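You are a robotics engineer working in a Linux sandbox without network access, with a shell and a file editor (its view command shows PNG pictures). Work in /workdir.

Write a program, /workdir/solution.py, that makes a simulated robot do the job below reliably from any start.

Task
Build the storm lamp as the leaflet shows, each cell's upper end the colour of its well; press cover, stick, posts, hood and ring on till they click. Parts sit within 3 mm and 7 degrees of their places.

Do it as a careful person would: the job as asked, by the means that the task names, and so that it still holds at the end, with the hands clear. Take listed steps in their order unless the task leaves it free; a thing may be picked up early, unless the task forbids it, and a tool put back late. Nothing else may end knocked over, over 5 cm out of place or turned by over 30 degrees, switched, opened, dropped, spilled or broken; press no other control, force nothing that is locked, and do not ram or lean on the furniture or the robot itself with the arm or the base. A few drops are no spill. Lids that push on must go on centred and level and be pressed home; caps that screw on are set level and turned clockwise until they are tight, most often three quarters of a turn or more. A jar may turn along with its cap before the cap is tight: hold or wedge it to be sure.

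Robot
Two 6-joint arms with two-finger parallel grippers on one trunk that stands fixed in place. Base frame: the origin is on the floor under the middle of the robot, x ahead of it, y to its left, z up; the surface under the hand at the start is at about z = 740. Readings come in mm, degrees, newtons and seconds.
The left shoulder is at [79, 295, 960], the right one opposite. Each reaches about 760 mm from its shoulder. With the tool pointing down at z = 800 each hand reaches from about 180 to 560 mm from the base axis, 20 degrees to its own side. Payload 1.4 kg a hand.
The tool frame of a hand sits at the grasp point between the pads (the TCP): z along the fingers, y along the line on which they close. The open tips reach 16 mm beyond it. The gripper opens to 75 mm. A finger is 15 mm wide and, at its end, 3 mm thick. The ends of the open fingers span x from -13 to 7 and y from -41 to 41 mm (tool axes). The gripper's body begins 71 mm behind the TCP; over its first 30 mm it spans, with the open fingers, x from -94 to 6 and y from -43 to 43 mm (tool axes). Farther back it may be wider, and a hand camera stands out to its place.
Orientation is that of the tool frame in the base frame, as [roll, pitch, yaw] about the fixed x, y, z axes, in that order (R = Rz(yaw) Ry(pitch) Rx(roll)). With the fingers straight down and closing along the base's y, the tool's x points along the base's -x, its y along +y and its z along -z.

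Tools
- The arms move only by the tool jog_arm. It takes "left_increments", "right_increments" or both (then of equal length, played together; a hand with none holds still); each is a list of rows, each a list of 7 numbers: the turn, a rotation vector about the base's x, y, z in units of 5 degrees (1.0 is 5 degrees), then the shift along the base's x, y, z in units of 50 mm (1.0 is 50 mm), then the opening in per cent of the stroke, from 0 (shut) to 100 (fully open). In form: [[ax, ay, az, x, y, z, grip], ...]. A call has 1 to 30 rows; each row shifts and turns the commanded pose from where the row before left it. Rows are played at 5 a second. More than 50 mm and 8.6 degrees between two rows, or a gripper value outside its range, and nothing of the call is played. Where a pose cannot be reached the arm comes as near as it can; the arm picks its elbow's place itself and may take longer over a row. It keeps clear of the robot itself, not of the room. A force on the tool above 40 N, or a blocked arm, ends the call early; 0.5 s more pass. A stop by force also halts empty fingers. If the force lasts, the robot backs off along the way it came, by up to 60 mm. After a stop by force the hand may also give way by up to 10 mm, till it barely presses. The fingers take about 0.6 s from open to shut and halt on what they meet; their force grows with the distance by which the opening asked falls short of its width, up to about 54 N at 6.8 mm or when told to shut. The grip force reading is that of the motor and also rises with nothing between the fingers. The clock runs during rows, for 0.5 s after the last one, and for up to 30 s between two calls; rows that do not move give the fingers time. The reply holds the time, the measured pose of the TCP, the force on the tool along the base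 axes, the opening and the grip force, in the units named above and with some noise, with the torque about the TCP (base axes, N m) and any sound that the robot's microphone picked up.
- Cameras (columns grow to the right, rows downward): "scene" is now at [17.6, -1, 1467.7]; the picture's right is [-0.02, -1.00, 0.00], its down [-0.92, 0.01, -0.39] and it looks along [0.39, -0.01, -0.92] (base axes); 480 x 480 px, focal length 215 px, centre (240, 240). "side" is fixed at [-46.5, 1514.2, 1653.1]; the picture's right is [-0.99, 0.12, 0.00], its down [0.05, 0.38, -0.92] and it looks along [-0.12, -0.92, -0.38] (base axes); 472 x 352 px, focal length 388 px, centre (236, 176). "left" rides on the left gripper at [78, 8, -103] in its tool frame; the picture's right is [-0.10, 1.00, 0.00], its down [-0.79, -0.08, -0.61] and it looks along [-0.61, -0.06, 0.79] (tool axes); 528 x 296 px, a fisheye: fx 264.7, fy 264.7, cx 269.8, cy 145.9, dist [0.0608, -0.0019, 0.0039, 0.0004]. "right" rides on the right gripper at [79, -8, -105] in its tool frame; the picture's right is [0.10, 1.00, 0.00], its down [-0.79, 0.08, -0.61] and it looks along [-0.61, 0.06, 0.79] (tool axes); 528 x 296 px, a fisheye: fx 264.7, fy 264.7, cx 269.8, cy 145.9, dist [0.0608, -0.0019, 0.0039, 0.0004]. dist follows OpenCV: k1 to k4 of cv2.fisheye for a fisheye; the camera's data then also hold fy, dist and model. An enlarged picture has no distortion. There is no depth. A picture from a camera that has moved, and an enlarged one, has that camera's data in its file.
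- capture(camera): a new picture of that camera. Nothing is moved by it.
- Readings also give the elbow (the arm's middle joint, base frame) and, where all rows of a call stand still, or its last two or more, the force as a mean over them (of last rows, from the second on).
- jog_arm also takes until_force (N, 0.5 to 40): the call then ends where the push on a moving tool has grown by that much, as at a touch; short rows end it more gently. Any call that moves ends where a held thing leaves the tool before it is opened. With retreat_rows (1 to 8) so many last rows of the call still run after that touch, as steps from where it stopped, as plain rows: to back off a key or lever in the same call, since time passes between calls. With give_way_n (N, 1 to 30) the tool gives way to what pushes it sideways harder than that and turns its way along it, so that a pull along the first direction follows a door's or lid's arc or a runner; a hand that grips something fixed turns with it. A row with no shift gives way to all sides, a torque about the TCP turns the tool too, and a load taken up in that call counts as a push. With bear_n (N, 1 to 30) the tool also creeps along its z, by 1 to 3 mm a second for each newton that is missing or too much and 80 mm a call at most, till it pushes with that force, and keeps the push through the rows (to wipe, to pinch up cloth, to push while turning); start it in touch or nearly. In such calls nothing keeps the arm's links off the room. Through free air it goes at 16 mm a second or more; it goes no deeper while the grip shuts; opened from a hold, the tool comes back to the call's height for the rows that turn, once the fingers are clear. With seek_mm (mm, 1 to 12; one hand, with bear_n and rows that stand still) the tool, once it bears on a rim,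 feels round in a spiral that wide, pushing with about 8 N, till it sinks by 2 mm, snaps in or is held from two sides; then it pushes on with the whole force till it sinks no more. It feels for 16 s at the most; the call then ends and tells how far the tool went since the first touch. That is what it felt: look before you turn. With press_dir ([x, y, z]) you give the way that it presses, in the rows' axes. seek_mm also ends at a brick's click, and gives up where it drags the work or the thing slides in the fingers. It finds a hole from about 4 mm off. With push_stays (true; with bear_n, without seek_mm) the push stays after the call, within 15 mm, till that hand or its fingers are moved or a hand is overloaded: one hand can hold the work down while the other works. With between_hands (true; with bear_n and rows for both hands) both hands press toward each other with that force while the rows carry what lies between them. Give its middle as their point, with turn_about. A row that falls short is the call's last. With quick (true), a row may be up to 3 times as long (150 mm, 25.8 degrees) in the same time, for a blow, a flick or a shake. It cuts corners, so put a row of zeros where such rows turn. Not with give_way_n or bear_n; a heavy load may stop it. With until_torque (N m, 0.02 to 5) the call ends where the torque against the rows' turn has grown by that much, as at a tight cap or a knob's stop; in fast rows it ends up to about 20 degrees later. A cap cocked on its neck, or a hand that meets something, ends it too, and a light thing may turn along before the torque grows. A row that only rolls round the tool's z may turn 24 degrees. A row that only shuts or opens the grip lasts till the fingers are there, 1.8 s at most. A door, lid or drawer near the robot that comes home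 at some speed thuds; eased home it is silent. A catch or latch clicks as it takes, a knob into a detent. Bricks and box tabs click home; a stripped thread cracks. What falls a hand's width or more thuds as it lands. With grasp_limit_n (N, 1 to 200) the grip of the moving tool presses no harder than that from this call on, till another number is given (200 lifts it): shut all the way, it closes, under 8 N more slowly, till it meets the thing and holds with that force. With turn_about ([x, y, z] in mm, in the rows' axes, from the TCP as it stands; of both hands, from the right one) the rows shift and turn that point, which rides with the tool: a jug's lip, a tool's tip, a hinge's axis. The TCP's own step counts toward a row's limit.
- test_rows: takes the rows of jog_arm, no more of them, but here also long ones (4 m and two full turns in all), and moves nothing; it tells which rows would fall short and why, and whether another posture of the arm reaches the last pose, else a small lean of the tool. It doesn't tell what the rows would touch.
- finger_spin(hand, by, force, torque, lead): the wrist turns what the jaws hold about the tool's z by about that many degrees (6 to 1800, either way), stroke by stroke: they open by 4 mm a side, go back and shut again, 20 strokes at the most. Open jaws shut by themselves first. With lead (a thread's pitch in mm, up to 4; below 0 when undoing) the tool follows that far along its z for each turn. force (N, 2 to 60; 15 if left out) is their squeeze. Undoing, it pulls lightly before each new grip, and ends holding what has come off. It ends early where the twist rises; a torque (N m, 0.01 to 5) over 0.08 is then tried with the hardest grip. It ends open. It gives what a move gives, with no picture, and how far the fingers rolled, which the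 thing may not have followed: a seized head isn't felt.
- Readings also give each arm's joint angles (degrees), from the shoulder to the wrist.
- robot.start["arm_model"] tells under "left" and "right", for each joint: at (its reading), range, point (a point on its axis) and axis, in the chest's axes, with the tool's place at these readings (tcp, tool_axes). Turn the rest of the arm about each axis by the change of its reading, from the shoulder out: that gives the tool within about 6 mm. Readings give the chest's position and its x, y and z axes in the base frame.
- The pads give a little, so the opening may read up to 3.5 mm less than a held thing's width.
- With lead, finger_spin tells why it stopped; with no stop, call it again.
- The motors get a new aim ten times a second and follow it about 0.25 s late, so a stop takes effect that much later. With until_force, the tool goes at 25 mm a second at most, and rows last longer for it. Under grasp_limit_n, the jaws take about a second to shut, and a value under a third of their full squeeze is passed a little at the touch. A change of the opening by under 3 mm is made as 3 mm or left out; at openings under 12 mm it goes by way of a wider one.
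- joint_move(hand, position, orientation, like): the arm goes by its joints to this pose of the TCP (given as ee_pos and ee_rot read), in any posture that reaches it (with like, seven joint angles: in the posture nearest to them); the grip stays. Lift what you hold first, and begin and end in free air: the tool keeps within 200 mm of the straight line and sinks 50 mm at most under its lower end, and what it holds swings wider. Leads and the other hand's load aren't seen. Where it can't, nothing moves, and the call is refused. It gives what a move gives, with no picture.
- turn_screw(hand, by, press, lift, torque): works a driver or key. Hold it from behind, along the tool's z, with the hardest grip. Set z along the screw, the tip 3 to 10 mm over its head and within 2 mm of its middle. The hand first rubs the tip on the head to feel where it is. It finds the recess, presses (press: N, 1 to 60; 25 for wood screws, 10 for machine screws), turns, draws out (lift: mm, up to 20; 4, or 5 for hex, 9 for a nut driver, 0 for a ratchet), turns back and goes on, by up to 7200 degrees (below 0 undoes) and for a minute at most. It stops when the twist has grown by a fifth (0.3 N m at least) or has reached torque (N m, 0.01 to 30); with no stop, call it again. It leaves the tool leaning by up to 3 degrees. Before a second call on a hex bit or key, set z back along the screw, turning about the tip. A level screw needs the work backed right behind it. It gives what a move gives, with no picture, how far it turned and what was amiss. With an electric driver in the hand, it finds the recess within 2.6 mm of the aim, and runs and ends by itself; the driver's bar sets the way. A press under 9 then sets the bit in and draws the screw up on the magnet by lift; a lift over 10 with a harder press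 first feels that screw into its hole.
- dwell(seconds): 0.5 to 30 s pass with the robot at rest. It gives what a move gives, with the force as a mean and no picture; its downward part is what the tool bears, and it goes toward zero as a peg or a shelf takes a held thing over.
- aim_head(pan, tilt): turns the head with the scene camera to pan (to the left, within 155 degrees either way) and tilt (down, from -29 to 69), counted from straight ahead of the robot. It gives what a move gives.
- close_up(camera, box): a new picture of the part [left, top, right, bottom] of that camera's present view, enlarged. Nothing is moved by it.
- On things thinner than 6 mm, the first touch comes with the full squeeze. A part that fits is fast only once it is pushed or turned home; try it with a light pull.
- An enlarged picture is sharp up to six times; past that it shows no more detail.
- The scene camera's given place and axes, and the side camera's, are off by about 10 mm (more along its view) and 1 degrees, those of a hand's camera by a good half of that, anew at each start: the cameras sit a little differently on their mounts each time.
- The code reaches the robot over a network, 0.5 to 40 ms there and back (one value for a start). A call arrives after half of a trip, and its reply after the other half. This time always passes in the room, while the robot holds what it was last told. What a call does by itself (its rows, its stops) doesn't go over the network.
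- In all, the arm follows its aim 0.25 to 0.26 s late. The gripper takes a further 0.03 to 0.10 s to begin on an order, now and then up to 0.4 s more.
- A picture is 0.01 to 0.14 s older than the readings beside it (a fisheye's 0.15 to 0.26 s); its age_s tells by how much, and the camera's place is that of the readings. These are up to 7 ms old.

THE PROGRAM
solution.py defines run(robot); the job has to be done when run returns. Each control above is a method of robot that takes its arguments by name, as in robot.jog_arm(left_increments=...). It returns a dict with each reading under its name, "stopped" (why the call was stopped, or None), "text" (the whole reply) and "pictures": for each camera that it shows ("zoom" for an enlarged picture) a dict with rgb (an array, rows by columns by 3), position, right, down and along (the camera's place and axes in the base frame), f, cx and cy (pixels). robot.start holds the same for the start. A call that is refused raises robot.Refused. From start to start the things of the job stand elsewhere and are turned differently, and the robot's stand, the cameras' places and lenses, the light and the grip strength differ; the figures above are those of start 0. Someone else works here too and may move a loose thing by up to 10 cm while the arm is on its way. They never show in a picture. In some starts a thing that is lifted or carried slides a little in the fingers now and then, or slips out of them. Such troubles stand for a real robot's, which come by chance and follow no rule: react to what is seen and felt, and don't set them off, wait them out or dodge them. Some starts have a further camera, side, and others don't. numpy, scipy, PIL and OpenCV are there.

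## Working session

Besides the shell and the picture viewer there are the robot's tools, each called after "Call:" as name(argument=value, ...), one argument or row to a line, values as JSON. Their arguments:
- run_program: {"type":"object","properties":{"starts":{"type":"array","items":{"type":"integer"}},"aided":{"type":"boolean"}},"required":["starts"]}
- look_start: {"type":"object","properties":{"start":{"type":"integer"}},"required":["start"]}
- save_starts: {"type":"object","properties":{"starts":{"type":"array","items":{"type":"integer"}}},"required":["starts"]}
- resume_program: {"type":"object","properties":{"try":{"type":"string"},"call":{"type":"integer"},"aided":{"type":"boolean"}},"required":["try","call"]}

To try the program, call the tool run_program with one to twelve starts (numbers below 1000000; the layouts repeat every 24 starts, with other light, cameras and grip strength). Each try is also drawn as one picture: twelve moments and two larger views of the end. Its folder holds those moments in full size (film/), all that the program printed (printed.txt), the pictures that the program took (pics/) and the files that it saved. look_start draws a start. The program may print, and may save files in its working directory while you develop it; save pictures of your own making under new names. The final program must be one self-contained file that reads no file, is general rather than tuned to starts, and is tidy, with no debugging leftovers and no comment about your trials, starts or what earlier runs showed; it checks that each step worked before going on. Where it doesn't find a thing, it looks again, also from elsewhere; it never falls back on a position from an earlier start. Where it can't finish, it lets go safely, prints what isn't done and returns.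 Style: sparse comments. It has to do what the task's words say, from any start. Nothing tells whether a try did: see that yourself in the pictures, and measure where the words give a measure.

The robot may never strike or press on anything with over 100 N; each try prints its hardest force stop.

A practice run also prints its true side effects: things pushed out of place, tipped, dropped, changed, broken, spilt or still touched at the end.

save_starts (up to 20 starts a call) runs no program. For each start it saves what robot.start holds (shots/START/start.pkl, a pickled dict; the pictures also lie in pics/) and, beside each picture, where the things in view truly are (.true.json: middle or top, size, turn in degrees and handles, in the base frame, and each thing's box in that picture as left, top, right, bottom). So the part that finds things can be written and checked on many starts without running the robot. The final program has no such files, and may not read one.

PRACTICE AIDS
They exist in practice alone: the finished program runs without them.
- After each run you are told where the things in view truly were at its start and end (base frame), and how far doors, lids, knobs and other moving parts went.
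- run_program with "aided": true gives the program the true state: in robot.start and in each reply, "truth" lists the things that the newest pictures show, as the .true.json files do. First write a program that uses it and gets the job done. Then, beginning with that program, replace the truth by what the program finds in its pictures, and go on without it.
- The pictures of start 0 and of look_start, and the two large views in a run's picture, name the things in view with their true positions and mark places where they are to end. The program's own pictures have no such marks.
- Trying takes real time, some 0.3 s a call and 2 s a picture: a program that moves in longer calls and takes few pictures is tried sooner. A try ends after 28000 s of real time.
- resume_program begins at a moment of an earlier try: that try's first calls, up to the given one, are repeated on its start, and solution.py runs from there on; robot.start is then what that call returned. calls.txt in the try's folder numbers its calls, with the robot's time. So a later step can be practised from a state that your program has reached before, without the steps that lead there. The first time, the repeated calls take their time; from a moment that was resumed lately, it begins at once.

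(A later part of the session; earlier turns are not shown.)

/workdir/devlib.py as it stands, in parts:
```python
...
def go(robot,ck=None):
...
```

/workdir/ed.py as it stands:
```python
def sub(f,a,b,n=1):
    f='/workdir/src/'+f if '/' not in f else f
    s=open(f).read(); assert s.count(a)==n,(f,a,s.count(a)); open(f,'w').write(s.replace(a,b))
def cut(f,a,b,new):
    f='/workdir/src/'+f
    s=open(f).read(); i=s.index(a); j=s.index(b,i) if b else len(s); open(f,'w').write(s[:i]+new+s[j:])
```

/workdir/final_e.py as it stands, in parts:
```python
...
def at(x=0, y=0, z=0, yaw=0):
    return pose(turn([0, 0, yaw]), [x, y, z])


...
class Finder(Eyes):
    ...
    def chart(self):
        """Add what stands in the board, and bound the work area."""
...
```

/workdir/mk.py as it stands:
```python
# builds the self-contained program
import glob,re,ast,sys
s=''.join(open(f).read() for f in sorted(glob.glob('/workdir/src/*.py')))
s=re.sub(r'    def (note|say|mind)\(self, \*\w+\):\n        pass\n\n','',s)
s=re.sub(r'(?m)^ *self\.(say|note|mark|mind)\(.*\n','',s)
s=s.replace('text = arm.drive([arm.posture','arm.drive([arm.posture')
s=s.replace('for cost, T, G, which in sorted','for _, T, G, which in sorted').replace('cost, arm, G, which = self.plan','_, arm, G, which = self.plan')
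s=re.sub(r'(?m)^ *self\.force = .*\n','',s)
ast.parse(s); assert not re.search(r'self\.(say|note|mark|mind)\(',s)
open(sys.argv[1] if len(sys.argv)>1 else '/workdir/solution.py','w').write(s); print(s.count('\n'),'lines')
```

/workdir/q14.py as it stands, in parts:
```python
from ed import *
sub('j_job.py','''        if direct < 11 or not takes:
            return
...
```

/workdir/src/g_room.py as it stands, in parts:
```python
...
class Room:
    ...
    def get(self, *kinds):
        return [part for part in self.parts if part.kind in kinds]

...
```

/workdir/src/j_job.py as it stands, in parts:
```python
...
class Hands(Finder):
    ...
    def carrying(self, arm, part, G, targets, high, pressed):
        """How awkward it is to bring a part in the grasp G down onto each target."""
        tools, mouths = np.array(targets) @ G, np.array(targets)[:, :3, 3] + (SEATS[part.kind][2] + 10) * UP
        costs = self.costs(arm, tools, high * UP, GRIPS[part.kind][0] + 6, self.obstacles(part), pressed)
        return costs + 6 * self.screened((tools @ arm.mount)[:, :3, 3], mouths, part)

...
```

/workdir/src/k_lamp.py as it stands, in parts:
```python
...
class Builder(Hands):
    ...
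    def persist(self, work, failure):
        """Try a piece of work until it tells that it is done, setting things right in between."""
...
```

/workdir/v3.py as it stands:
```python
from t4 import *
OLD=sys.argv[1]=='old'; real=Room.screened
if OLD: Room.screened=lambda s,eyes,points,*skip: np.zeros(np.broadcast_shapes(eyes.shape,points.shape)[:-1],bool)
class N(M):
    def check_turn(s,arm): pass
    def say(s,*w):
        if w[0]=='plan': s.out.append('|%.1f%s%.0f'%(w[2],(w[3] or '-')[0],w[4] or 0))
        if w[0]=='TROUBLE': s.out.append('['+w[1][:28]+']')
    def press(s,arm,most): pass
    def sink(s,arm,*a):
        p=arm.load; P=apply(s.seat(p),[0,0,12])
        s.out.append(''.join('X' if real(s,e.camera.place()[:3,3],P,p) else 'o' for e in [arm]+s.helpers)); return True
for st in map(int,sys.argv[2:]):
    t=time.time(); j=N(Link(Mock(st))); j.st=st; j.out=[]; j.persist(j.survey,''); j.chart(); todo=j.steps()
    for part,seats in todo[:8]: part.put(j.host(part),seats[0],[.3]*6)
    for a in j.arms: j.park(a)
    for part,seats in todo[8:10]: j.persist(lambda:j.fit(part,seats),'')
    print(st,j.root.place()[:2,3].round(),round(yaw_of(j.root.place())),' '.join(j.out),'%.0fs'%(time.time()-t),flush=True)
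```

```bash
cd /workdir && python - <<'E'
from ed import *
sub('j_job.py','return costs + 6 * self.screened','return costs + 3 * self.screened')
sub('/workdir/v3.py',"j.persist(j.survey,''); j.chart();","j.persist(j.survey,''); b=j.get('base')[0]; b.T=b.T@at(yaw=SPIN*(st*37%180)); j.chart();")
sub('/workdir/v3.py',"OLD=sys.argv[1]=='old';","OLD=sys.argv[1]=='old'; SPIN=sys.argv[1]=='spin';")
E
(python v3.py new $(seq 0 23) > v3_new.txt 2>&1 & python v3.py spin $(seq 0 23) > v3_spin.txt 2>&1; wait); paste v3_new.txt v3_spin.txt | cut -c1-170
```

```text
0 [273.   5.] 101 |1.9l20 oX |3.1l10 Xo 10s	0 [273.   5.] 101 |1.9l20 oX |3.1l10 Xo 10s
1 [303.  -6.] -102 |1.8r20 oo |2.4l20 oo 7s	1 [303.  -6.] -65 |1.8r20 oo |2.5l20 oo 3s
2 [290.   2.] 1 |3.4l10 Xo |1.6l20 oo 3s	2 [290.   2.] 75 |1.6l20 oo |3.4l10 Xo 3s
3 [ 277. -161.] -75 |2.4r20 oo |1.9l20 oo 2s	3 [ 277. -161.] 36 |3.1r10 Xo |2.8r20 [no clear way for the right a] [no clear way for the right a] [no clear way for the rig
4 [299.  -9.] 87 |1.6l20 oo |3.2l10 Xo 2s	4 [299.  -9.] -125 |2.1r20 oo |2.2l20 oo 5s
5 [502. -60.] -87 |3.9r30 oo |6.8l40 oo 3s	5 [502. -60.] -82 |5.6r30 oo |6.7l30 oo 2s
6 [ 390. -110.] -90 |1.6r20 oo |2.5l20 oo 4s	6 [ 390. -110.] -48 |2.8r20 oo |1.7l20 oo 2s
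7 [428. -65.] -92 |1.3r20 oo |2.7l20 oo 2s	7 [428. -65.] -13 |4.1r10 Xo |1.3l20 oo 2s
8 [349. -56.] 176 |1.3l20 oo |4.2l20 Xo 2s	8 [349. -56.] -68 |1.7r20 oo |1.9l20 oo 3s
9 [311.  -8.] -96 |1.6r20 oo |2.3l20 oo 6s	9 [311.  -8.] 57 |1.6l20 oo |3.6l10 oo 2s
10 [422. -94.] -74 |1.7r20 oo |2.2l20 oo 3s	10 [422. -94.] -64 |2.3r10 oo |2.0l20 oo 2s
11 [359. -52.] -96 |1.5r20 oo |1.9l20 oo 4s	11 [359. -52.] -49 |2.5r20 oo |1.7l10 oo 3s
12 [435. -48.] -59 |3.1r20 oX |1.9l20 oo 2s	12 [435. -48.] 25 |4.7r20 Xo |4.0l30 oo 2s
13 [403. -92.] -70 |1.8r20 oo |1.8l20 oo 2s	13 [403. -92.] 51 |4.2r20 Xo |4.3r30 oo 2s
14 [490. -60.] -90 |3.7r30 oo |6.7l40 oo 2s	14 [490. -60.] 68 |6.4l30 oo |9.2r40 oo 2s
15 [368. -66.] -84 |1.5r20 oo |1.9l20 oo 4s	15 [368. -66.] -69 |1.7r20 oo |2.0l20 oo 3s
16 [ 384. -112.] -87 |1.6r20 oo |2.0l20 oo 4s	16 [ 384. -112.] -35 |3.6r10 Xo |1.6l20 oo 2s
17 [543. -42.] -12 |10.0r40 oo |6.3l30 oo 2s	17 [543. -42.] 77 |8.9l40 oX |10.2r50 oo 2s
18 [292.  17.] -12 |3.2l10 Xo |1.7l20 oo 3s	18 [292.  17.] 114 |1.9l20 oo |3.1l10 Xo 2s
19 [449. -57.] 83 |3.2l30 oo |7.1r40 oo 3s	19 [449. -57.] -114 |2.5r20 oo |8.0l40 oo 4s
20 [414. -40.] -70 |1.6r20 oo |1.8l20 oo 2s	20 [414. -40.] -50 |3.1r20 oo |1.8l20 oo 2s
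21 [319.  -6.] 104 |1.6l20 oo |3.1l10 Xo 2s	21 [319.  -6.] 161 |1.8l20 oo |3.3l10 Xo 3s
22 [377.   7.] 110 |1.6l20 oo |4.1l20 Xo 2s	22 [377.   7.] -156 |1.9r20 oo |4.6l10 Xo 4s
23 [535. -53.] -18 |10.0r40 Xo |5.8l30 oo 2s	23 [535. -53.] 113 |6.5l30 oo |12.4r50 oo 2s
```

```bash
cd /workdir && ls && cat dev_solution.py && cmp solution.py final_e.py; ls runs | tail -5
```

```text
__pycache__
b1.py
b2.py
b3.py
b4.py
cal.pkl
cal1.py
cal2.py
d1.py
d2.py
d3.py
d4.py
d5.py
dev0.py
dev1.py
dev2.py
dev_solution.py
devlib.py
e1.py
e2.py
ed.py
f1.py
f2.py
f3.py
fallback_039.py
final_a.py
final_b.py
final_c.py
final_d.py
final_e.py
fit0.py
g1.py
g2.py
g3.py
g4.py
g5.py
g6.py
g7.py
g8.py
g9.py
geo.py
id1.py
id2.py
kin.py
lay.py
lg.py
lib.py
lint.py
log.txt
ls2.py
m.png
mk.py
mock.py
mont.py
pics
plot.py
pm.py
probe_solution.py
ps.py
push_solution.py
q1.py
q10.py
q11.py
q12.py
q13.py
q14.py
q2.py
q3.py
q4.py
q5.py
q6.py
q7.py
q8.py
q9.py
r1.py
runs
sc.py
sc2.py
shift_solution.py
shots
solution.py
src
src_bak10
src_bak11
src_bak12
src_bak13
src_bak9
st.py
start0
survey.pkl
t1.py
t10.py
t11.py
t12.py
t13.py
t2.py
t3.py
t4.py
t5.py
t6.py
t7.py
t8.py
t9.py
ty.py
ty2.py
ty3.py
u1.py
u2.py
u3.py
u4.py
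u5.py
v1.py
v2.py
v3.py
v3_new.txt
v3_old.txt
v3_spin.txt
import sys; sys.path.insert(0,'/workdir')
from devlib import *
def run(robot): go(robot)
059_start108
059_start109
059_start98
059_start99
060_start108
```

```bash
cd /workdir && diff -r src_bak13 src; ls runs/060* ; cat devlib.py
```

```text
diff -r src_bak13/g_room.py src/g_room.py
132a133,138
>     def screened(self, eyes, points, *skip):
>         """Whether a broad part is in the line from each eye to each point."""
>         broad = [part for part in self.get(*BROAD) if part not in skip and part.parent not in self.arms]
>         lines = points + np.multiply.outer(np.arange(10, 120, 14), unit(eyes - points))
>         return distances(lines, [piece for part in broad for piece in bulk(part)]).min(0) < 2.5
> 
diff -r src_bak13/h_eyes.py src/h_eyes.py
125c125,126
<         lines = unit(middle - (T @ arm.camera.T)[:, :3, 3])
---
>         eyes = (T @ arm.camera.T)[:, :3, 3]
>         lines = unit(middle - eyes)
126a128
>         cost += 4 * self.screened(eyes[:, None], points).mean(1)
diff -r src_bak13/j_job.py src/j_job.py
108,109c108,110
<         opening = GRIPS[part.kind][0] + 6
<         return self.costs(arm, np.array(targets) @ G, high * UP, opening, self.obstacles(part), pressed)
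---
>         tools, mouths = np.array(targets) @ G, np.array(targets)[:, :3, 3] + (SEATS[part.kind][2] + 10) * UP
>         costs = self.costs(arm, tools, high * UP, GRIPS[part.kind][0] + 6, self.obstacles(part), pressed)
>         return costs + 3 * self.screened((tools @ arm.mount)[:, :3, 3], mouths, part)
diff -r src_bak13/k_lamp.py src/k_lamp.py
62c62
<         """Look again after a contact that may have shifted the lamp or the part; its height over the seat."""
---
>         """Look again after a contact that may have shifted the lamp or the part; whether that is over its seat."""
66c66
<         return self.off(part)[2]
---
>         return norm(self.off(part)[:2]) < 6
72c72
<         if self.touched(arm, part) < height + slack:
---
>         if self.touched(arm, part) and self.off(part)[2] < height + slack:
79c79
<         return self.touched(arm, part) < height + slack
---
>         return self.touched(arm, part) and self.off(part)[2] < height + slack
91c91,92
<         self.touched(arm, part)
---
>         if not self.touched(arm, part) and arm.snaps == snaps:
>             raise Trouble("the %s has missed its seat" % part.kind)
calls.txt
ck_s0_78.pkl
ck_s10_610.pkl
ck_s1_133.pkl
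ck_s2_178.pkl
ck_s3_247.pkl
ck_s4_293.pkl
ck_s5_341.pkl
ck_s6_380.pkl
ck_s7_442.pkl
ck_s8_492.pkl
ck_s9_552.pkl
film
film.png
fits
log.txt
ov
pics
printed.txt
solution.py
# development harness: logging, overlays, truth, checkpoints
from lib import *
class Link:
    def __init__(s,robot,n=0): s.r=robot; s.start=robot.start; s.n=n; s.truth={}; s.Refused=robot.Refused; s.keep(robot.start)
    def keep(s,r):
        if r.get('truth'):
            new=r['truth']['things'] if isinstance(r['truth'],dict) else r['truth']; names={t['name'] for t in new}
            s.things=[t for t in s.__dict__.get('things',[]) if t['name'] not in names]+list(new)
            for t in (r['truth']['things'] if isinstance(r['truth'],dict) else r['truth']):
                if t['name'] in NAMES and 8<t['tilt'] and t['centre'][2]<800 and not (t['name']=='carrying ring' and t['centre'][2]<750):
                    key=(t['name'],round(t['tilt']/10),round(t['centre'][0]/20),round(t['centre'][1]/20))
                    if key not in s.truth: s.truth[key]=1; print(s.n,'TRUTH',t['name'],t['centre'],t['tilt'],file=LOG)
    def __getattr__(s,k):
        if k.startswith('_') or k in('r','last','things'): raise AttributeError(k)
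        def f(**kw):
            s.n+=1; r=getattr(s.r,k)(**kw); s.keep(r)
            if k=='test_rows' and 'every row' not in r['text']: print('   ',s.n,'TEST',r['text'][:600],file=LOG)
            if k=='jog_arm' and fmt(r['text']) not in('','heard: snap') and not (r['stopped'] or 'out of reach' in r['text']): print('   ',s.n,'TEXT',fmt(r['text'])[:300],file=LOG)
            if k=='jog_arm' and (r['stopped'] or 'out of reach' in r['text']): print(s.n,'STOP',fmt(r['text'])[:500],file=LOG)
            return r
        return f
    def __getstate__(s): return {'n':s.n}
LOG=open('log.txt','a',buffering=1)
def fmt(w):
    if isinstance(w,str) and '\n' in w: return ' | '.join(l[:110] for l in w.split('\n') if not l.startswith(('left','right','chest','head','time','stops so')) or 'reach' in l)
    return '%.2f'%w if isinstance(w,float) else str(np.round(w,1)) if isinstance(w,np.ndarray) else str(w)
KEEP=True; FURNISH=True
class Dev:
    def say(s,*w): print(s.robot.n,*map(fmt,w),file=LOG)
    def mind(s,body,camera,sight,info): sight.surprise=body.surprise(camera,sight.T,info)
    def note(s,pic,body,shape,T,sight):
        print('   ',s.robot.n,pic.arm.side[0],body.kind,'score %.2f n %d sur %.0f'%(sight.score,sight.count,getattr(sight,'surprise',-1)),gap(T,sight.T).round(1),file=LOG)
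        os.makedirs('ov',exist_ok=True)
        pic.im=draw(pic,[(shape,sight.T)],1,s.scenery(pic.arm.camera,body),getattr(pic,'im',None),9,(255,0,255) if sight.score>.2 else (0,0,255))
        Image.fromarray(pic.im).save('ov/%04d.jpg'%s.robot.n,quality=88)
        if KEEP:
            os.makedirs('fits',exist_ok=True); c=pic.arm.camera
            pic.fits={**getattr(pic,'fits',{}),(body.kind,body.cols.start):(T,sight.T,sight.score)}
            data=dict(png=cv2.imencode('.png',pic.rgb)[1],f=pic.f,dist=pic.dist,cx=pic.centre[0]+.5,cy=pic.centre[1]+.5,right=pic.read[:3,0],down=pic.read[:3,1],along=pic.read[:3,2],position=pic.read[:3,3])
            pickle.dump(dict(data=data,side=pic.arm.side,fits=pic.fits,parts={(p.kind,p.cols.start):p.place(c) for p in s.parts},hands=[(round(a.width),a.place(c)) for a in s.arms],cam=c.place()),open('fits/%04d.pkl'%s.robot.n,'wb'))
    def mark(s,name):
        pickle.dump(s,open('ck_%s_%d.pkl'%(name,s.robot.n),'wb')); s.say('=====',name,'t=%.0f'%time.process_time())
    def versus(s,*parts):
        for p in parts:
            c=[T for n,T,_ in getattr(s.robot,'last',[]) if n==p.kind]
            if c:
                T=min(c,key=lambda T:norm(T[:3,3]-p.place()[:3,3])); s.say('TRUE',p.kind,T[:3,3],yaw_of(T),'est-true',p.place()[:3,3]-T[:3,3])
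def resume(robot,file):
    J=pickle.load(open('/workdir/runs/'+file,'rb')); J.robot.__init__(robot,J.robot.n)
    if not hasattr(J,'reached'): J.reached=[]; J.leaflet=J.get('board')[0].T[1,3]-155
    for a in J.arms: a.unsure=getattr(a,'unsure',variance([3]*3+[.1]*15))
    for p in J.parts: p.shape=SHAPES[p.kind] if p.kind!='base' else p.shape
    return J

class J(Dev,Builder): pass
def go(robot,ck=None):
    if isinstance(ck,list):
        ck=min(ck,key=lambda c:sum(norm(a.read_pose[:3,3]-robot.start[a.side+'_ee_pos']) for a in pickle.load(open('/workdir/runs/'+c,'rb')).arms)); print(ck)
    j=resume(robot,ck) if ck else J(Link(robot))
    if ck and j.area is not None and FURNISH: j.furnish()
    if ck and not hasattr(j,'astray'): j.astray=[]; j.attempt=0
    try:
        if not ck: j.prepare()
        j.build(); print('DONE',j.robot.n)
    except Trouble as e: print('FAILED',j.robot.n,e)
    j.withdraw()
    print('troubles:',[l.strip()[:70] for l in open('log.txt') if 'TROUBLE' in l][:6])

def record():
    drive=Arm.drive; F=open('moves.pkl','ab')
    def d(s,path,push=None,learn=True):
        q0,L=s.q.copy(),s.learnt.copy(); c,way=s.commands(path,push); t=drive(s,path,push,learn)
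        pickle.dump(dict(n=s.robot.n,side=s.side,q0=q0,path=np.array(path),cmd=c,way=way,q=s.q.copy(),learnt=L,push=push,learn=learn,load=s.load and s.load.kind,force=s.force,command=s.command,read=s.read_pose),F); F.flush()
        return t
    Arm.drive=d
def inject(kinds,seed=0):
    drive=Arm.drive; rng=np.random.default_rng(seed); kinds=list(kinds)
    def d(s,path,push=None,learn=True):
        if s.load is not None and s.load.kind in kinds and not push and len(path)>7 and np.abs(path[-1]-s.q).max()>12:
            kinds.remove(s.load.kind); k=max(2,int(len(path)*rng.uniform(.15,.75))); drive(s,path[:k],None,False)
            print(s.robot.n,'INJECT drop',s.load.kind,s.load.place()[:3,3].round(),file=LOG); s.grip(s.span+12); s.grip(0)
        return drive(s,path,push,learn)
    Arm.drive=d

def truth_near(j,part):
    name={'red cell':'lamp cell','black cell':'lamp cell'}.get(part.kind) or [k for k,v in NAMES.items() if v==part.kind][0]
    return [(t['centre'],t['tilt']) for t in getattr(j.robot,'things',[]) if t['name']==name]
def stress(robot,kinds,seed):
    j=J(Link(robot)); rng=np.random.default_rng(seed); j.persist(j.survey,'survey'); j.chart(); j.mark('s0'); res=[]
    def take(part):
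        part.seat=None; ways=j.takes(part,part.place())
        if not ways: raise Astray(part) if j.attempt%3==1 else Trouble('no grasp')
        _,arm,G=ways[0]; j.say('take',part.kind,ways[0][0],tilt_of(part.place())); j.pick(arm,part,G); return True
    for kind in kinds:
        part=j.get(kind)[rng.integers(len(j.get(kind)))]; j.astray=[]
        try:
            j.persist(lambda:take(part),'first take'); arm=part.parent
            j.park(j.other(arm))
            for _ in range(60):
                G=j.root.place()@at(*rng.normal(0,15,2),{'red cell':51,'black cell':51,'cover':72}.get(kind,100),rng.uniform(0,360))
                goal=arm.posture(G@inv(part.T)) if not part.sideways else arm.posture(at(*(G[:3,3]-part.place()[:3,3]))@arm.place())
                path=j.plan_travel(arm,goal) if j.elbow_room(arm,goal)>5 else None
                if path is not None: break
            else: path=arm.straight(lifted(arm.place(),20))
            k=int(len(path)*rng.uniform(.1,1)); rows=arm.rows(arm.commands(path)[0][:k+3])
            rows=[r[:6]+[0 if i<len(rows)-3 else min(100,(arm.span+14)/.75)] for i,r in enumerate(rows)]
            arm.load=None; arm.opening=min(75,arm.span+14); arm.jog(rows,path[:k+3]); arm.relax(); part.attach(None); n0=j.robot.n
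            j.say('DROP',kind,part.place()[:3,3]); j.mark('drop'); j.astray=[part]; j.attempt=1
            try: j.recover(); found='found'
            except Trouble as e: found='LOST'
            mid=apply(part.place(),part.shape.middle); tr=min(truth_near(j,part),key=lambda t:norm(mid-t[0]),default=None)
            r='%s %s %d calls est %s tilt %.0f true %s'%(kind,found,j.robot.n-n0,mid.round(),tilt_of(part.place()),tr if found=='found' else truth_near(j,part))
            if found=='found':
                j.astray=[]
                def again():
                    if part.parent is None: take(part)
                    if part.kind in TOPPLES and not part.sideways: part.parent.grip(40); part.parent.load=None; j.parts.remove(part); return True
                    j.put_back(part.parent); return True
                try: j.persist(again,'again'); r+=' | ok (%d)'%j.attempt
                except Trouble as e: r+=' | '+str(e)
            else: j.parts.remove(part)
        except Trouble as e: r='%s: %s'%(kind,e)
        j.say('RESULT',r); print(r)
        for arm in j.arms:
            if arm.load is not None: arm.grip(60); j.parts.remove(arm.load); arm.load=None

def shifts(plan,seed):
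    """falsify the belief: plan = {step: what}, what in 'lamp','board','part'"""
    rng=np.random.default_rng(seed); plan=dict(plan); fit,put_in=J.fit,J.put_in
    def move(j,group,main,spin):
        others=[pc for p in j.parts if p not in group and p.parent not in j.arms and not any(p.parent is g or (p.parent and p.parent.parent is g) for g in group) for pc in bulk(p)]
        sides=ConvexHull(j.area).equations
        for k in range(4000):
            a,r=rng.uniform(0,6.3),rng.uniform(max(12,70-k/40),100); c=main.place()[:3,3]
            M=at(c[0]+r*np.cos(a),c[1]+r*np.sin(a),0,rng.uniform(-spin,spin))@at(-c[0],-c[1])
            B=part_balls(main.kind,M@main.place()) if main.kind!='board' else np.c_[apply(M@main.place(),box(range(-130,131,26),(-70,0,70),(9,))),np.zeros(33)]
            if (distances(B[:,:3],others)-B[:,3]).min()>4 and (B[:,:2]@sides[:,:2].T+sides[:,2]).max()<15: break
        else: return j.say('INJECT none')
        for p in group:
            if p.parent is None: p.T=M@p.T
        j.say('INJECT shift',main.kind,main.place()[:3,3]-c,yaw_of(M))
    def f(j,part,seats):
        what=plan.get(12-len(j.todo))
        if what=='board':
            del plan[12-len(j.todo)]; move(j,[p for p in j.parts if p.parent is None and j.over_board(p.T[:3,3])],j.get('board')[0],12)
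        if what=='part' and not j.over_board(part.place()[:3,3]):
            del plan[12-len(j.todo)]; move(j,[part],part,60)
        return fit(j,part,seats)
    def g(j,arm):
        if plan.get(12-len(j.todo))=='lamp':
            del plan[12-len(j.todo)]; move(j,[j.root],j.root,40)
        return put_in(j,arm)
    J.fit,J.put_in=f,g
```

```bash
cd /workdir && cat > solution.py <<'E'
import sys; sys.path.insert(0,'/workdir')
from devlib import *
def run(robot): go(robot,'060_start108/ck_s8_492.pkl')
E
head -20 lib.py; sed -n 485,497p runs/060_start108/calls.txt | cut -c1-120; cat src/k_lamp.py
```

```text
import glob,pickle,sys,time,os
_src=''.join(open(f).read() for f in sorted(glob.glob('/workdir/src/*.py')))
open('/tmp/_lamp_%d.py'%os.getuid(),'w').write(_src)
exec(compile(_src,'/tmp/_lamp_%d.py'%os.getuid(),'exec'))
from PIL import Image
np.set_printoptions(precision=2,suppress=True,linewidth=160)
def draw(pic,items,z=2,others=(),im=None,spacing=7,colour=None):
    if im is None: im=cv2.resize(pic.rgb,None,fx=z,fy=z,interpolation=cv2.INTER_CUBIC)
    for k,(M,T) in enumerate(items):
        e=Edges(pic,M,T,[o for o in list(items)+list(others) if o[1] is not T],spacing)
        for u in (e.u+.5)*z-.5: cv2.circle(im,tuple(np.round(u*16).astype(int)),int(10+5*z),colour or [(255,0,255),(0,255,255),(255,80,0),(0,0,255)][k%4],-1,cv2.LINE_AA,4)
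    return im
def save(ims,name='pics/a.png',cols=3):
    h=max(i.shape[0] for i in ims);w=max(i.shape[1] for i in ims)
    M=np.zeros((h*((len(ims)+cols-1)//cols),w*min(cols,len(ims)),3),np.uint8)
    for k,i in enumerate(ims): M[k//cols*h:k//cols*h+i.shape[0],k%cols*w:k%cols*w+i.shape[1]]=i
    Image.fromarray(M).save('/workdir/'+name)
def bundle(build,par,free,views,Ls=(3,2.5,2,1.5,1.2,1,1,1),pw=None):
    par=dict(par); Ts=[v[1] for v in views]; N=len(free)+6*len(views)
    for L in Ls:
485 791.0 s close_up
486 793.9 s jog_arm
487 793.9 s close_up
488 794.4 s close_up
489 796.2 s jog_arm
490 799.8 s jog_arm
491 799.8 s close_up
492 800.4 s close_up
493 800.8 s test_rows
494 805.1 s jog_arm
495 805.1 s test_rows
496 808.2 s jog_arm
497 808.2 s capture


# ---------------------------------------------------------------- the lamp

class Builder(Hands):
    """Putting the parts in and pressing them home."""

    def __init__(self, robot):
        super().__init__(robot)
        self.todo, self.astray, self.helpers = [], [], []

    def host(self, part):
        return self.get(SEATS[part.kind][0])[0]

    def lamp(self):
        """The lamp's root, then what is built onto it and is not shut in."""
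        built = [self.root]
        for part in built:
            built += [one for one in self.parts if one.parent is part and one.kind != "base"]
        return built

    def seat(self, part):
        return self.host(part).place() @ part.seat

    def off(self, part):
        return gap(self.seat(part), part.place())

    def watch(self, arm, part):
        """See the lamp and a part together, from the working hand and from the other one; whether each shows."""
        host, hosts, others, own = self.host(part), [], [0], [0]
        self.root.loosen([0.3, 0.3, 0.05, 0.05, 0.05, 0.3])
        if part is arm.load:
            part.loosen([0.3, 0.15, 0.3, 0.2, 0.5, 0.3], in_fingers(part))
        for eye in [arm] + self.helpers:
            ends = np.array([part.middle(), apply(host.place(), top_of(host.kind) * 0.7 * UP)])
            pic = self.picture(eye, ends.mean(0), 55 + norm(ends[0] - ends[1]) / 2)
            score = self.sense(pic, host)
            hosts += [score] * (score is not None)
            if score is None or score > 0.15:
                others += [self.sense(pic, one) or 0 for one in self.lamp() if one not in (host, part)]
            own.append(self.sense(pic, part) or 0)
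        self.say("  off", self.off(part), arm.force)
        return max(hosts or others) > 0.2, max(own) > 0.18

    def aim(self, arm, height, x=0, y=0):
        """The tool's pose that holds its part this high over the seat."""
        return self.seat(arm.load) @ at(x, y, height) @ inv(arm.load.T)

    def line_up(self, arm, height, rough=1, aside=(0, 0)):
        part = arm.load
        slack = rough * np.array([0.6, 0.6, 1.6, 0.9, 0.9, 0.8 if part.kind in ("cover", "hood") else 2])
        for _ in range(4):
            lamp_seen, part_seen = self.watch(arm, part)
            if not lamp_seen:
                raise Astray(self.root)
            if not part_seen:
                self.check_hold(arm, self.helpers)
            if arm.trim(self.aim(arm, height, *aside), part.T[:3, 3], slack) == 0 or rough > 1:
                break

    def touched(self, arm, part):
        """Look again after a contact that may have shifted the lamp or the part; whether that is over its seat."""
        self.root.loosen([0.7, 0.7, 0, 0, 0, 0.7])
        part.loosen([0.5, 0.1, 1, 0.3, 1, 0.3], in_fingers(part) if part is arm.load else at())
        self.watch(arm, part)
        return norm(self.off(part)[:2]) < 6

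    def sink(self, arm, height, slack, aside=(0, 0)):
        """Lower the part to a height, and work it to and fro where it sticks."""
        part = arm.load
        arm.move(self.aim(arm, height - 1, *aside), 2, learn=False)
        if self.touched(arm, part) and self.off(part)[2] < height + slack:
            return True
        self.say("stuck at", height)
        turns = np.radians(np.arange(0, 721, 60))
        path = [self.aim(arm, height - 1, r * np.cos(a), r * np.sin(a)) for a, r in zip(turns, 1.5 * np.sin(turns / 4))]
        arm.drive(arm.posture(np.array(path)), push=(-3 * UP, part.T[:3, 3]))
        arm.relax()
        return self.touched(arm, part) and self.off(part)[2] < height + slack

    def press(self, arm, most):
        """Press the held part down, harder and harder, till it snaps or sinks more than the arm's flex explains."""
        part, snaps = arm.load, arm.snaps
        for force in range(6, most + 1, 6):
            height = self.off(part)[2]
            if arm.snaps > snaps or height < -3 - 0.4 * force:
                break
            text = arm.drive([arm.posture(self.aim(arm, height - 1))] * 3, push=(-force * UP, part.T[:3, 3]))
            self.say("press", force, self.off(part), arm.force, text)
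        arm.relax()
        if not self.touched(arm, part) and arm.snaps == snaps:
            raise Trouble("the %s has missed its seat" % part.kind)

    def check_turn(self, arm):
        """The lamp is round and may be turned unnoticed: follow its marks where they clearly show elsewhere."""
        root, shown = self.root, dict.fromkeys(range(-60, 61, 3), 0)
        for eye in [arm] + self.helpers:
            pic, others = self.picture(eye, root.middle(), 75), self.scenery(eye.camera, root)
            for yaw in shown:
                T = root.place(eye.camera) @ at(yaw=yaw)
                edges = Edges(pic, root.shape.marks, T, others + [(root.shape, T)], 8)
                shown[yaw] += (edges.slide(1).max() - 0.2) * len(edges.u) * 8 * edges.mm
        yaw = max(shown, key=shown.get)
        self.say("turn", yaw, shown[yaw], shown[0])
        if abs(yaw) > 6 and shown[yaw] > max(8, shown[0] + 22):
            root.attach(None, at(yaw=yaw))
            root.loosen([1, 1, 0, 0, 0, 3])
            raise Trouble("the lamp has been turned")

    def call_helper(self, arm, part, later):
        """Have the other hand's camera look at the seat from the side."""
        host, mouth = self.host(part), SEATS[part.kind][2]
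        marks = [apply(self.seat(part), [0, 0, mouth + z]) for z in (0, 20, 40)]
        marks += [apply(host.place(), [x, y, top_of(host.kind) * 0.7]) for x, y in WELLS * np.array(1.7)]
        if part.kind == "hood":
            marks += [apply(self.seat(part), [x, 0, -10]) for x in (-POST_X, POST_X)]
        across = self.seat(part)[:3, 3] - arm.camera.place()[:3, 3]
        self.helpers = [self.other(arm)] * self.view(self.other(arm), marks, 200, across, [arm.posture(later)])

    def put_in(self, arm):
        part, kind = arm.load, arm.load.kind
        mouth, rest, high = SEATS[kind][2:]
        self.travel(arm, arm.posture(self.aim(arm, high)), arm.posture(self.aim(arm, 0)))
        self.call_helper(arm, part, self.aim(arm, 0))
        self.check_hold(arm, self.helpers)
        self.root.loosen([1, 1, 0, 0, 0, 1])
        self.line_up(arm, high, 2)
        self.check_turn(arm)
        if high - mouth > 60:
            arm.move(self.aim(arm, mouth + 32), 4)
            self.line_up(arm, mouth + 32, 1.5)
        snaps, aside = arm.snaps, np.zeros(2)
        for attempt in range(6):
            arm.move(self.aim(arm, mouth + 4, *aside), 4)
            self.line_up(arm, mouth + 4, aside=aside)
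            if self.sink(arm, max(rest, mouth - 7), 1.8, aside) and (mouth - 7 < rest or self.sink(arm, rest, 6)):
                break
            aside = np.clip(0.7 * (aside - self.off(part)[:2]), -3, 3) + self.random.normal(0, 0.2 * attempt, 2)
        else:
            raise Trouble("the %s does not go in" % kind)
        if kind in CLICKS and (arm.snaps == snaps or self.off(part)[2] > 1.5):
            self.press(arm, 36)
        part.clicked = arm.snaps > snaps
        self.release(arm, self.host(part))

    def push_home(self, part):
        """Take hold of a part that is not quite home, and press it again."""
        _, arm, G, _ = self.plan(part, part.place(), [part.place()], 5, True)
        if arm is None:
            raise Trouble("the %s cannot be reached" % part.kind)
        self.take_hold(arm, part, G)
        self.call_helper(arm, part, arm.place())
        self.touched(arm, part)
        snaps = arm.snaps
        self.press(arm, 42 if part.kind in CLICKS else 18)
        part.clicked, part.pushes = arm.snaps > snaps, part.pushes + 1
        self.release(arm, self.host(part))
        return arm

    def is_home(self, arm, part):
        """Whether a part that has been let go has clicked or sits in its seat; raises where it is not even near."""
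        self.root.loosen([1, 1, 0, 0, 0, 1])
        if part.clicked:
            part.put(self.host(part), part.seat, [0.3, 0.3, 0.3, 0.3, 0.3, 1])
            self.watch(arm, part)
            self.say("left at", self.off(part), part.clicked)
            return True
        part.loosen([0.3, 0.3, 3, 1, 1, 1])
        if not all(self.watch(arm, part)):
            part.loosen([2, 2, 6, 4, 4, 4])
            points = [apply(self.seat(part), [0, 0, z]) for z in (SEATS[part.kind][2], top_of(part.kind))]
            if not any(min(self.sense(pic, one) or 0 for one in (self.host(part), part)) > 0.18
                       for pic in self.close_looks(points, 60)):
                raise Astray(part)
        middle = pose(p=part.shape.middle)
        off = gap(self.seat(part) @ middle, part.place() @ middle)
        self.say("left at", off, part.clicked)
        askew = norm(off[:2]) > 4.5 or norm(off[3:5]) > 7 or part.kind in KEYED and abs(off[5]) > 5
        if askew or off[2] > 2.2 and part.kind in ("reflector", "globe"):
            part.attach(None)
            return False
        return off[2] < 2.2 and (part.kind not in CLICKS or part.pushes > 1)

    def bring(self, part, seats):
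        """Take a part up, unless it is in hand, and put it into one of its seats."""
        if part.kind not in KEYED:
            seats = [seat @ at(yaw=yaw) for seat in seats for yaw in YAWS]
        job = [self.host(part).place() @ seat for seat in seats], SEATS[part.kind][4], part.kind in CLICKS
        part.clicked, part.pushes = False, 0
        if part.parent is None:
            if part.kind not in TOPPLES or lies(part.kind, part.place()):
                self.relay(part, lambda T: self.plan(part, T, *job)[0])
            cost, arm, G, which = self.plan(part, part.place(), *job)
            self.say("plan", part.kind, cost, arm and arm.side, arm and np.degrees(np.arccos(-(part.place() @ G)[2, 2])))
            if arm is None and self.attempt % 3 == 1:
                raise Astray(part)
            if arm is None:
                raise Trouble("the %s cannot be brought to its place" % part.kind)
            part.seat = seats[which]
            self.pick(arm, part, G)
        elif not part.sideways:
            costs = self.carrying(part.parent, part, inv(part.T), *job)
            part.seat = seats[costs.argmin()] if costs.min() < np.inf else part.seat
        if part.sideways:
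            part.seat = seats[self.hand_over(part.parent, *job)]
        arm = part.parent
        self.put_in(arm)
        return arm

    def agreement(self, pic, yaw):
        """How well the lamp suits a picture if it is turned by yaw."""
        root, others = self.root.place(pic.arm.camera) @ at(yaw=yaw), self.scenery(pic.arm.camera, *self.parts)
        built = [(part.shape, root @ part.place(self.root)) for part in self.lamp()]
        return sum(search(pic, shape, [T], 3, others + [one for one in built if one[1] is not T])[0][0]
                   for shape, T in built) - abs(yaw) / 2500

    def find_lamp(self):
        """Look for the lamp by its topmost broad part, and move all of it there."""
        lamp, before = self.lamp(), self.root.place()
        top = max((part for part in lamp if part.kind in BROAD), key=lambda part: part.middle()[2])
        if len(lamp) == 1 and top.kind == "base":
            return self.find(top)
        T = top.place()
        for spot, pic in self.explore(T[:2, 3] + [(0, 0), (60, 60), (-60, -60), (60, -60), (-60, 60)]):
            others = self.scenery(pic.arm.camera, *lamp, *self.get("base"))
            for merit, _, S in self.sightings(pic, spot, top.kind, at(z=T[2, 3] - TABLE), others):
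                if merit > 0.22:
                    self.stand(self.root, at(*(S - T)[:2, 3]) @ before, 6)
                    yaw = max(range(-42, 43, 3), key=lambda yaw: self.agreement(pic, yaw))
                    self.stand(self.root, self.root.place() @ at(yaw=yaw), 6)
                    if (self.sense(pic, top, 0.22) or 0) > 0.22:
                        return
            self.stand(self.root, before, 6)
        raise Trouble("the lamp is lost")

    def find_board(self):
        """Look for the board, and move what stands in it along."""
        board, = self.get("board")
        inside = [(part, part.place(board)) for part in self.parts
                  if part is not board and part.parent is None and self.over_board(part.T[:3, 3])]
        self.find(board)
        for part, T in inside:
            self.stand(part, board.place() @ T, 3)

    def recover(self):
        """Draw the hands back, find what has gone astray, and now and then set a part down to take it anew."""
        for arm in self.arms:
            if arm.load is None and arm.opening == 0:
                arm.grip(arm.width + 20)
            if arm.place()[2, 3] < TABLE + 260:
                self.back_off(arm, 45)
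        while self.astray:
            part = self.astray[0]
            if part is self.root:
                self.find_lamp()
            else:
                if part.place()[2, 3] < TABLE + 18 and self.over_board(part.place()[:3, 3]):
                    self.find_board()
                self.find(part)
            self.astray = [one for one in self.astray if one is not part]
        for arm in self.arms:
            if arm.load is not None:
                patience = 4 if arm.load.kind in TOPPLES and not arm.load.sideways else 2
                if arm.load.seat is None or self.attempt % patience == 0:
                    self.put_back(arm)

    def persist(self, work, failure):
        """Try a piece of work until it tells that it is done, setting things right in between."""
        trouble = None
        for self.attempt in range(8):
            try:
                if trouble:
                    self.recover()
                    trouble = None
                if work():
                    return
            except Exception as new:
                self.say("TROUBLE", str(new))
                trouble = new
                self.astray += [new.part] if isinstance(new, Astray) else []
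        raise Trouble("%s: %s" % (failure, trouble) if trouble else failure)

    def fit(self, part, seats):
        """Bring a part to one of its seats, or press it further, and tell whether it is home."""
        arm = self.push_home(part) if part.parent is self.host(part) else self.bring(part, seats)
        return self.is_home(arm, part)

    def make_way(self, part, height):
        """Move a late part, whose seat is this high over the base, out from behind the lamp that is to be."""
        seats = [self.root.place() @ at(z=height, yaw=yaw) for yaw in (0, 180)]

        def judge(T):
            self.furniture += [prism(self.root.place(), 0, 0, 0, 0, 54, 0, height - 14)]
            cost = self.plan(part, T, seats, SEATS[part.kind][4], True)[0]
            self.furniture.pop()
            return cost

        self.relay(part, judge)
        return True

    def steps(self):
        """The leaflet's order: each part with the seats that it may take."""
        cells = {kind: self.get(kind) for kind in CELLS}
        wells = sorted(zip(WELLS, self.wells), key=lambda well: well[1] == "R")
        steps = [(cells[CELLS[colour == "K"]].pop(), [(x, y, 0)]) for (x, y), colour in wells]
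        steps += [(self.get(kind)[0], [(0, 0, 0)]) for kind in ("cover", "stick", "reflector", "globe")]
        steps += [(post, [(x, 0, 0)]) for post, x in zip(self.get("post"), (POST_X, -POST_X))]
        steps += [(self.get(kind)[0], [(0, 0, 0), (0, 0, 180)]) for kind in ("hood", "ring")]
        return [(part, [at(x, y, SEATS[part.kind][1], yaw) for x, y, yaw in seats]) for part, seats in steps]

    def prepare(self):
        self.persist(self.survey, "the parts are not all found")
        self.chart()
        self.todo, height = self.steps(), SEATS["cover"][1]
        for part in self.get("hood") + self.get("ring"):
            height += SEATS[part.kind][1]
            self.persist(lambda: self.make_way(part, height), "the %s stands in the way" % part.kind)

    def build(self):
        while self.todo:
            part, seats = self.todo[0]
            self.mark("s%d" % (12 - len(self.todo)))
            self.persist(lambda: self.fit(part, seats), "the %s is not home" % part.kind)
            if part.kind == "cover":
                part.attach(None)
                self.root.attach(part)
                self.root = part
            self.todo.pop(0)
        self.mark("s12")

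    def withdraw(self):
        """Set down whatever is held, and take both hands away."""
        for arm in self.arms:
            for let_go in (self.put_back, self.put_back, self.lower, self.lower):
                with contextlib.suppress(Trouble, self.robot.Refused):
                    if arm.place()[2, 3] < TABLE + 260:
                        self.back_off(arm, 30)
                    if arm.load is not None:
                        let_go(arm)
                    self.park(arm)
                    break


def run(robot):
    job = Builder(robot)
    try:
        job.prepare()
        job.build()
        print("The lamp is built.")
    except Trouble as trouble:
        print("Not done: %s. Not fitted: %s." % (trouble, ", ".join(part.kind for part, _ in job.todo) or "all parts"))
    job.withdraw()
```

Call:
resume_program(
  try="060_start108",
  call=492,
  aided=true,
)

```text
start 108: the program ran to its end; ended at 1264 s after 304 calls; force stops 0; side effects: none; picture: runs/061_start108/film.png
truly, at the start (base frame, mm): lamp base middle [434.0, -49.0, 757.0], turned -59.0 degrees; lamp cell middle [308.0, 239.0, 765.0], turned 48.0 degrees; lamp cell middle [336.0, 20.0, 765.0], turned 133.0 degrees; lamp cell middle [277.0, 87.0, 770.0], turned 92.0 degrees; lamp cell middle [342.0, 90.0, 770.0], turned 92.0 degrees; reflector middle [248.0, -323.0, 753.0], turned 168.0 degrees; clear globe middle [478.0, -296.0, 784.0], turned -88.0 degrees; cell cover middle [352.0, -429.0, 770.0], turned 172.0 degrees; light stick middle [474.0, 174.0, 781.0], turned -88.0 degrees; guard post middle [409.0, 172.0, 798.0], turned -88.0 degrees; guard post middle [412.0, 92.0, 798.0], turned -88.0 degrees; lamp hood middle [364.0, -199.0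, 756.0], turned -74.0 degrees; carrying ring middle [263.0, -57.0, 748.0], turned 129.0 degrees; lamp parts board middle [375.0, 131.0, 749.0], turned -88.0 degrees; storm lamp leaflet middle [624.0, -48.0, 873.0], turned -90.0 degrees; cross divider middle [260.0, 435.0, 782.0], turned -90.0 degrees
truly, at the end (base frame, mm): lamp base middle [434.0, -50.0, 757.0], turned -59.0 degrees; clear globe middle [435.0, -49.0, 851.0], turned -60.0 degrees; cell cover middle [435.0, -49.0, 796.0], turned -59.0 degrees; guard post middle [414.0, -15.0, 856.0], turned -119.0 degrees; guard post middle [455.0, -83.0, 856.0], turned -45.0 degrees; lamp hood middle [435.0, -49.0, 912.0], turned -60.0 degrees; carrying ring middle [435.0, -49.0, 949.0], turned -60.0 degrees; cross divider middle [364.0, 435.0, 782.0], turned -90.0 degrees; short mould wall middle [420.0, 435.0, 771.0], turned -90.0 degrees; cross divider middle [312.0, 435.0, 782.0], turned -90.0 degrees; short mould wall middle [478.0, 435.0, 771.0], turned -90.0 degrees; cross divider middle [260.0, 435.0, 782.0], turned -90.0 degrees; short drying block middle [370.0, 435.0, 749.0], turned -90.0 degrees; picnic box leaflet middle [626.0, 389.0, 873.0], turned 90.0 degrees; skimming bowl leaflet middle [626.0, -485.0, 873.0], turned 90.0 degrees; lamp parts board middle [375.0, 131.0, 749.0], turned -88.0 degrees
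DONE 791
troubles: []
```

```bash
cd /workdir && python mk.py && python mk.py final_f.py && python lint.py solution.py; wc -l solution.py; cmp solution.py final_f.py; head -30 solution.py; grep -n "open(\|pickle\|truth\|import " solution.py; rm -rf src_bak14; cp -r src src_bak14
```

```text
2359 lines
2359 lines
unused def run 2351
unused const _
long []
blank runs [] trailing []
2359 solution.py
"""Builds the storm lamp: cells, cover, stick, reflector, globe, posts, hood, ring.

The hand cameras fit the parts' outlines, and one Kalman filter holds the parts' poses together
with the errors of arms and cameras. Each part is lined up with its seat by sight, pressed till
it clicks and looked at again before the next one. Lengths are in mm, angles in degrees.
"""
import contextlib
import functools
import itertools
import re

import cv2
import numpy as np
from scipy.spatial import ConvexHull
from scipy.spatial.transform import Rotation

TABLE = 740.0
UP = np.array([0.0, 0.0, 1.0])


class Trouble(Exception):
    """A step did not work."""


class Astray(Trouble):
    """A part is not where it should be."""

    def __init__(self, part):
        super().__init__("the %s is not where it should be" % part.kind)
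        self.part = part
7:import contextlib
8:import functools
9:import itertools
10:import re
12:import cv2
13:import numpy as np
14:from scipy.spatial import ConvexHull
15:from scipy.spatial.transform import Rotation
```

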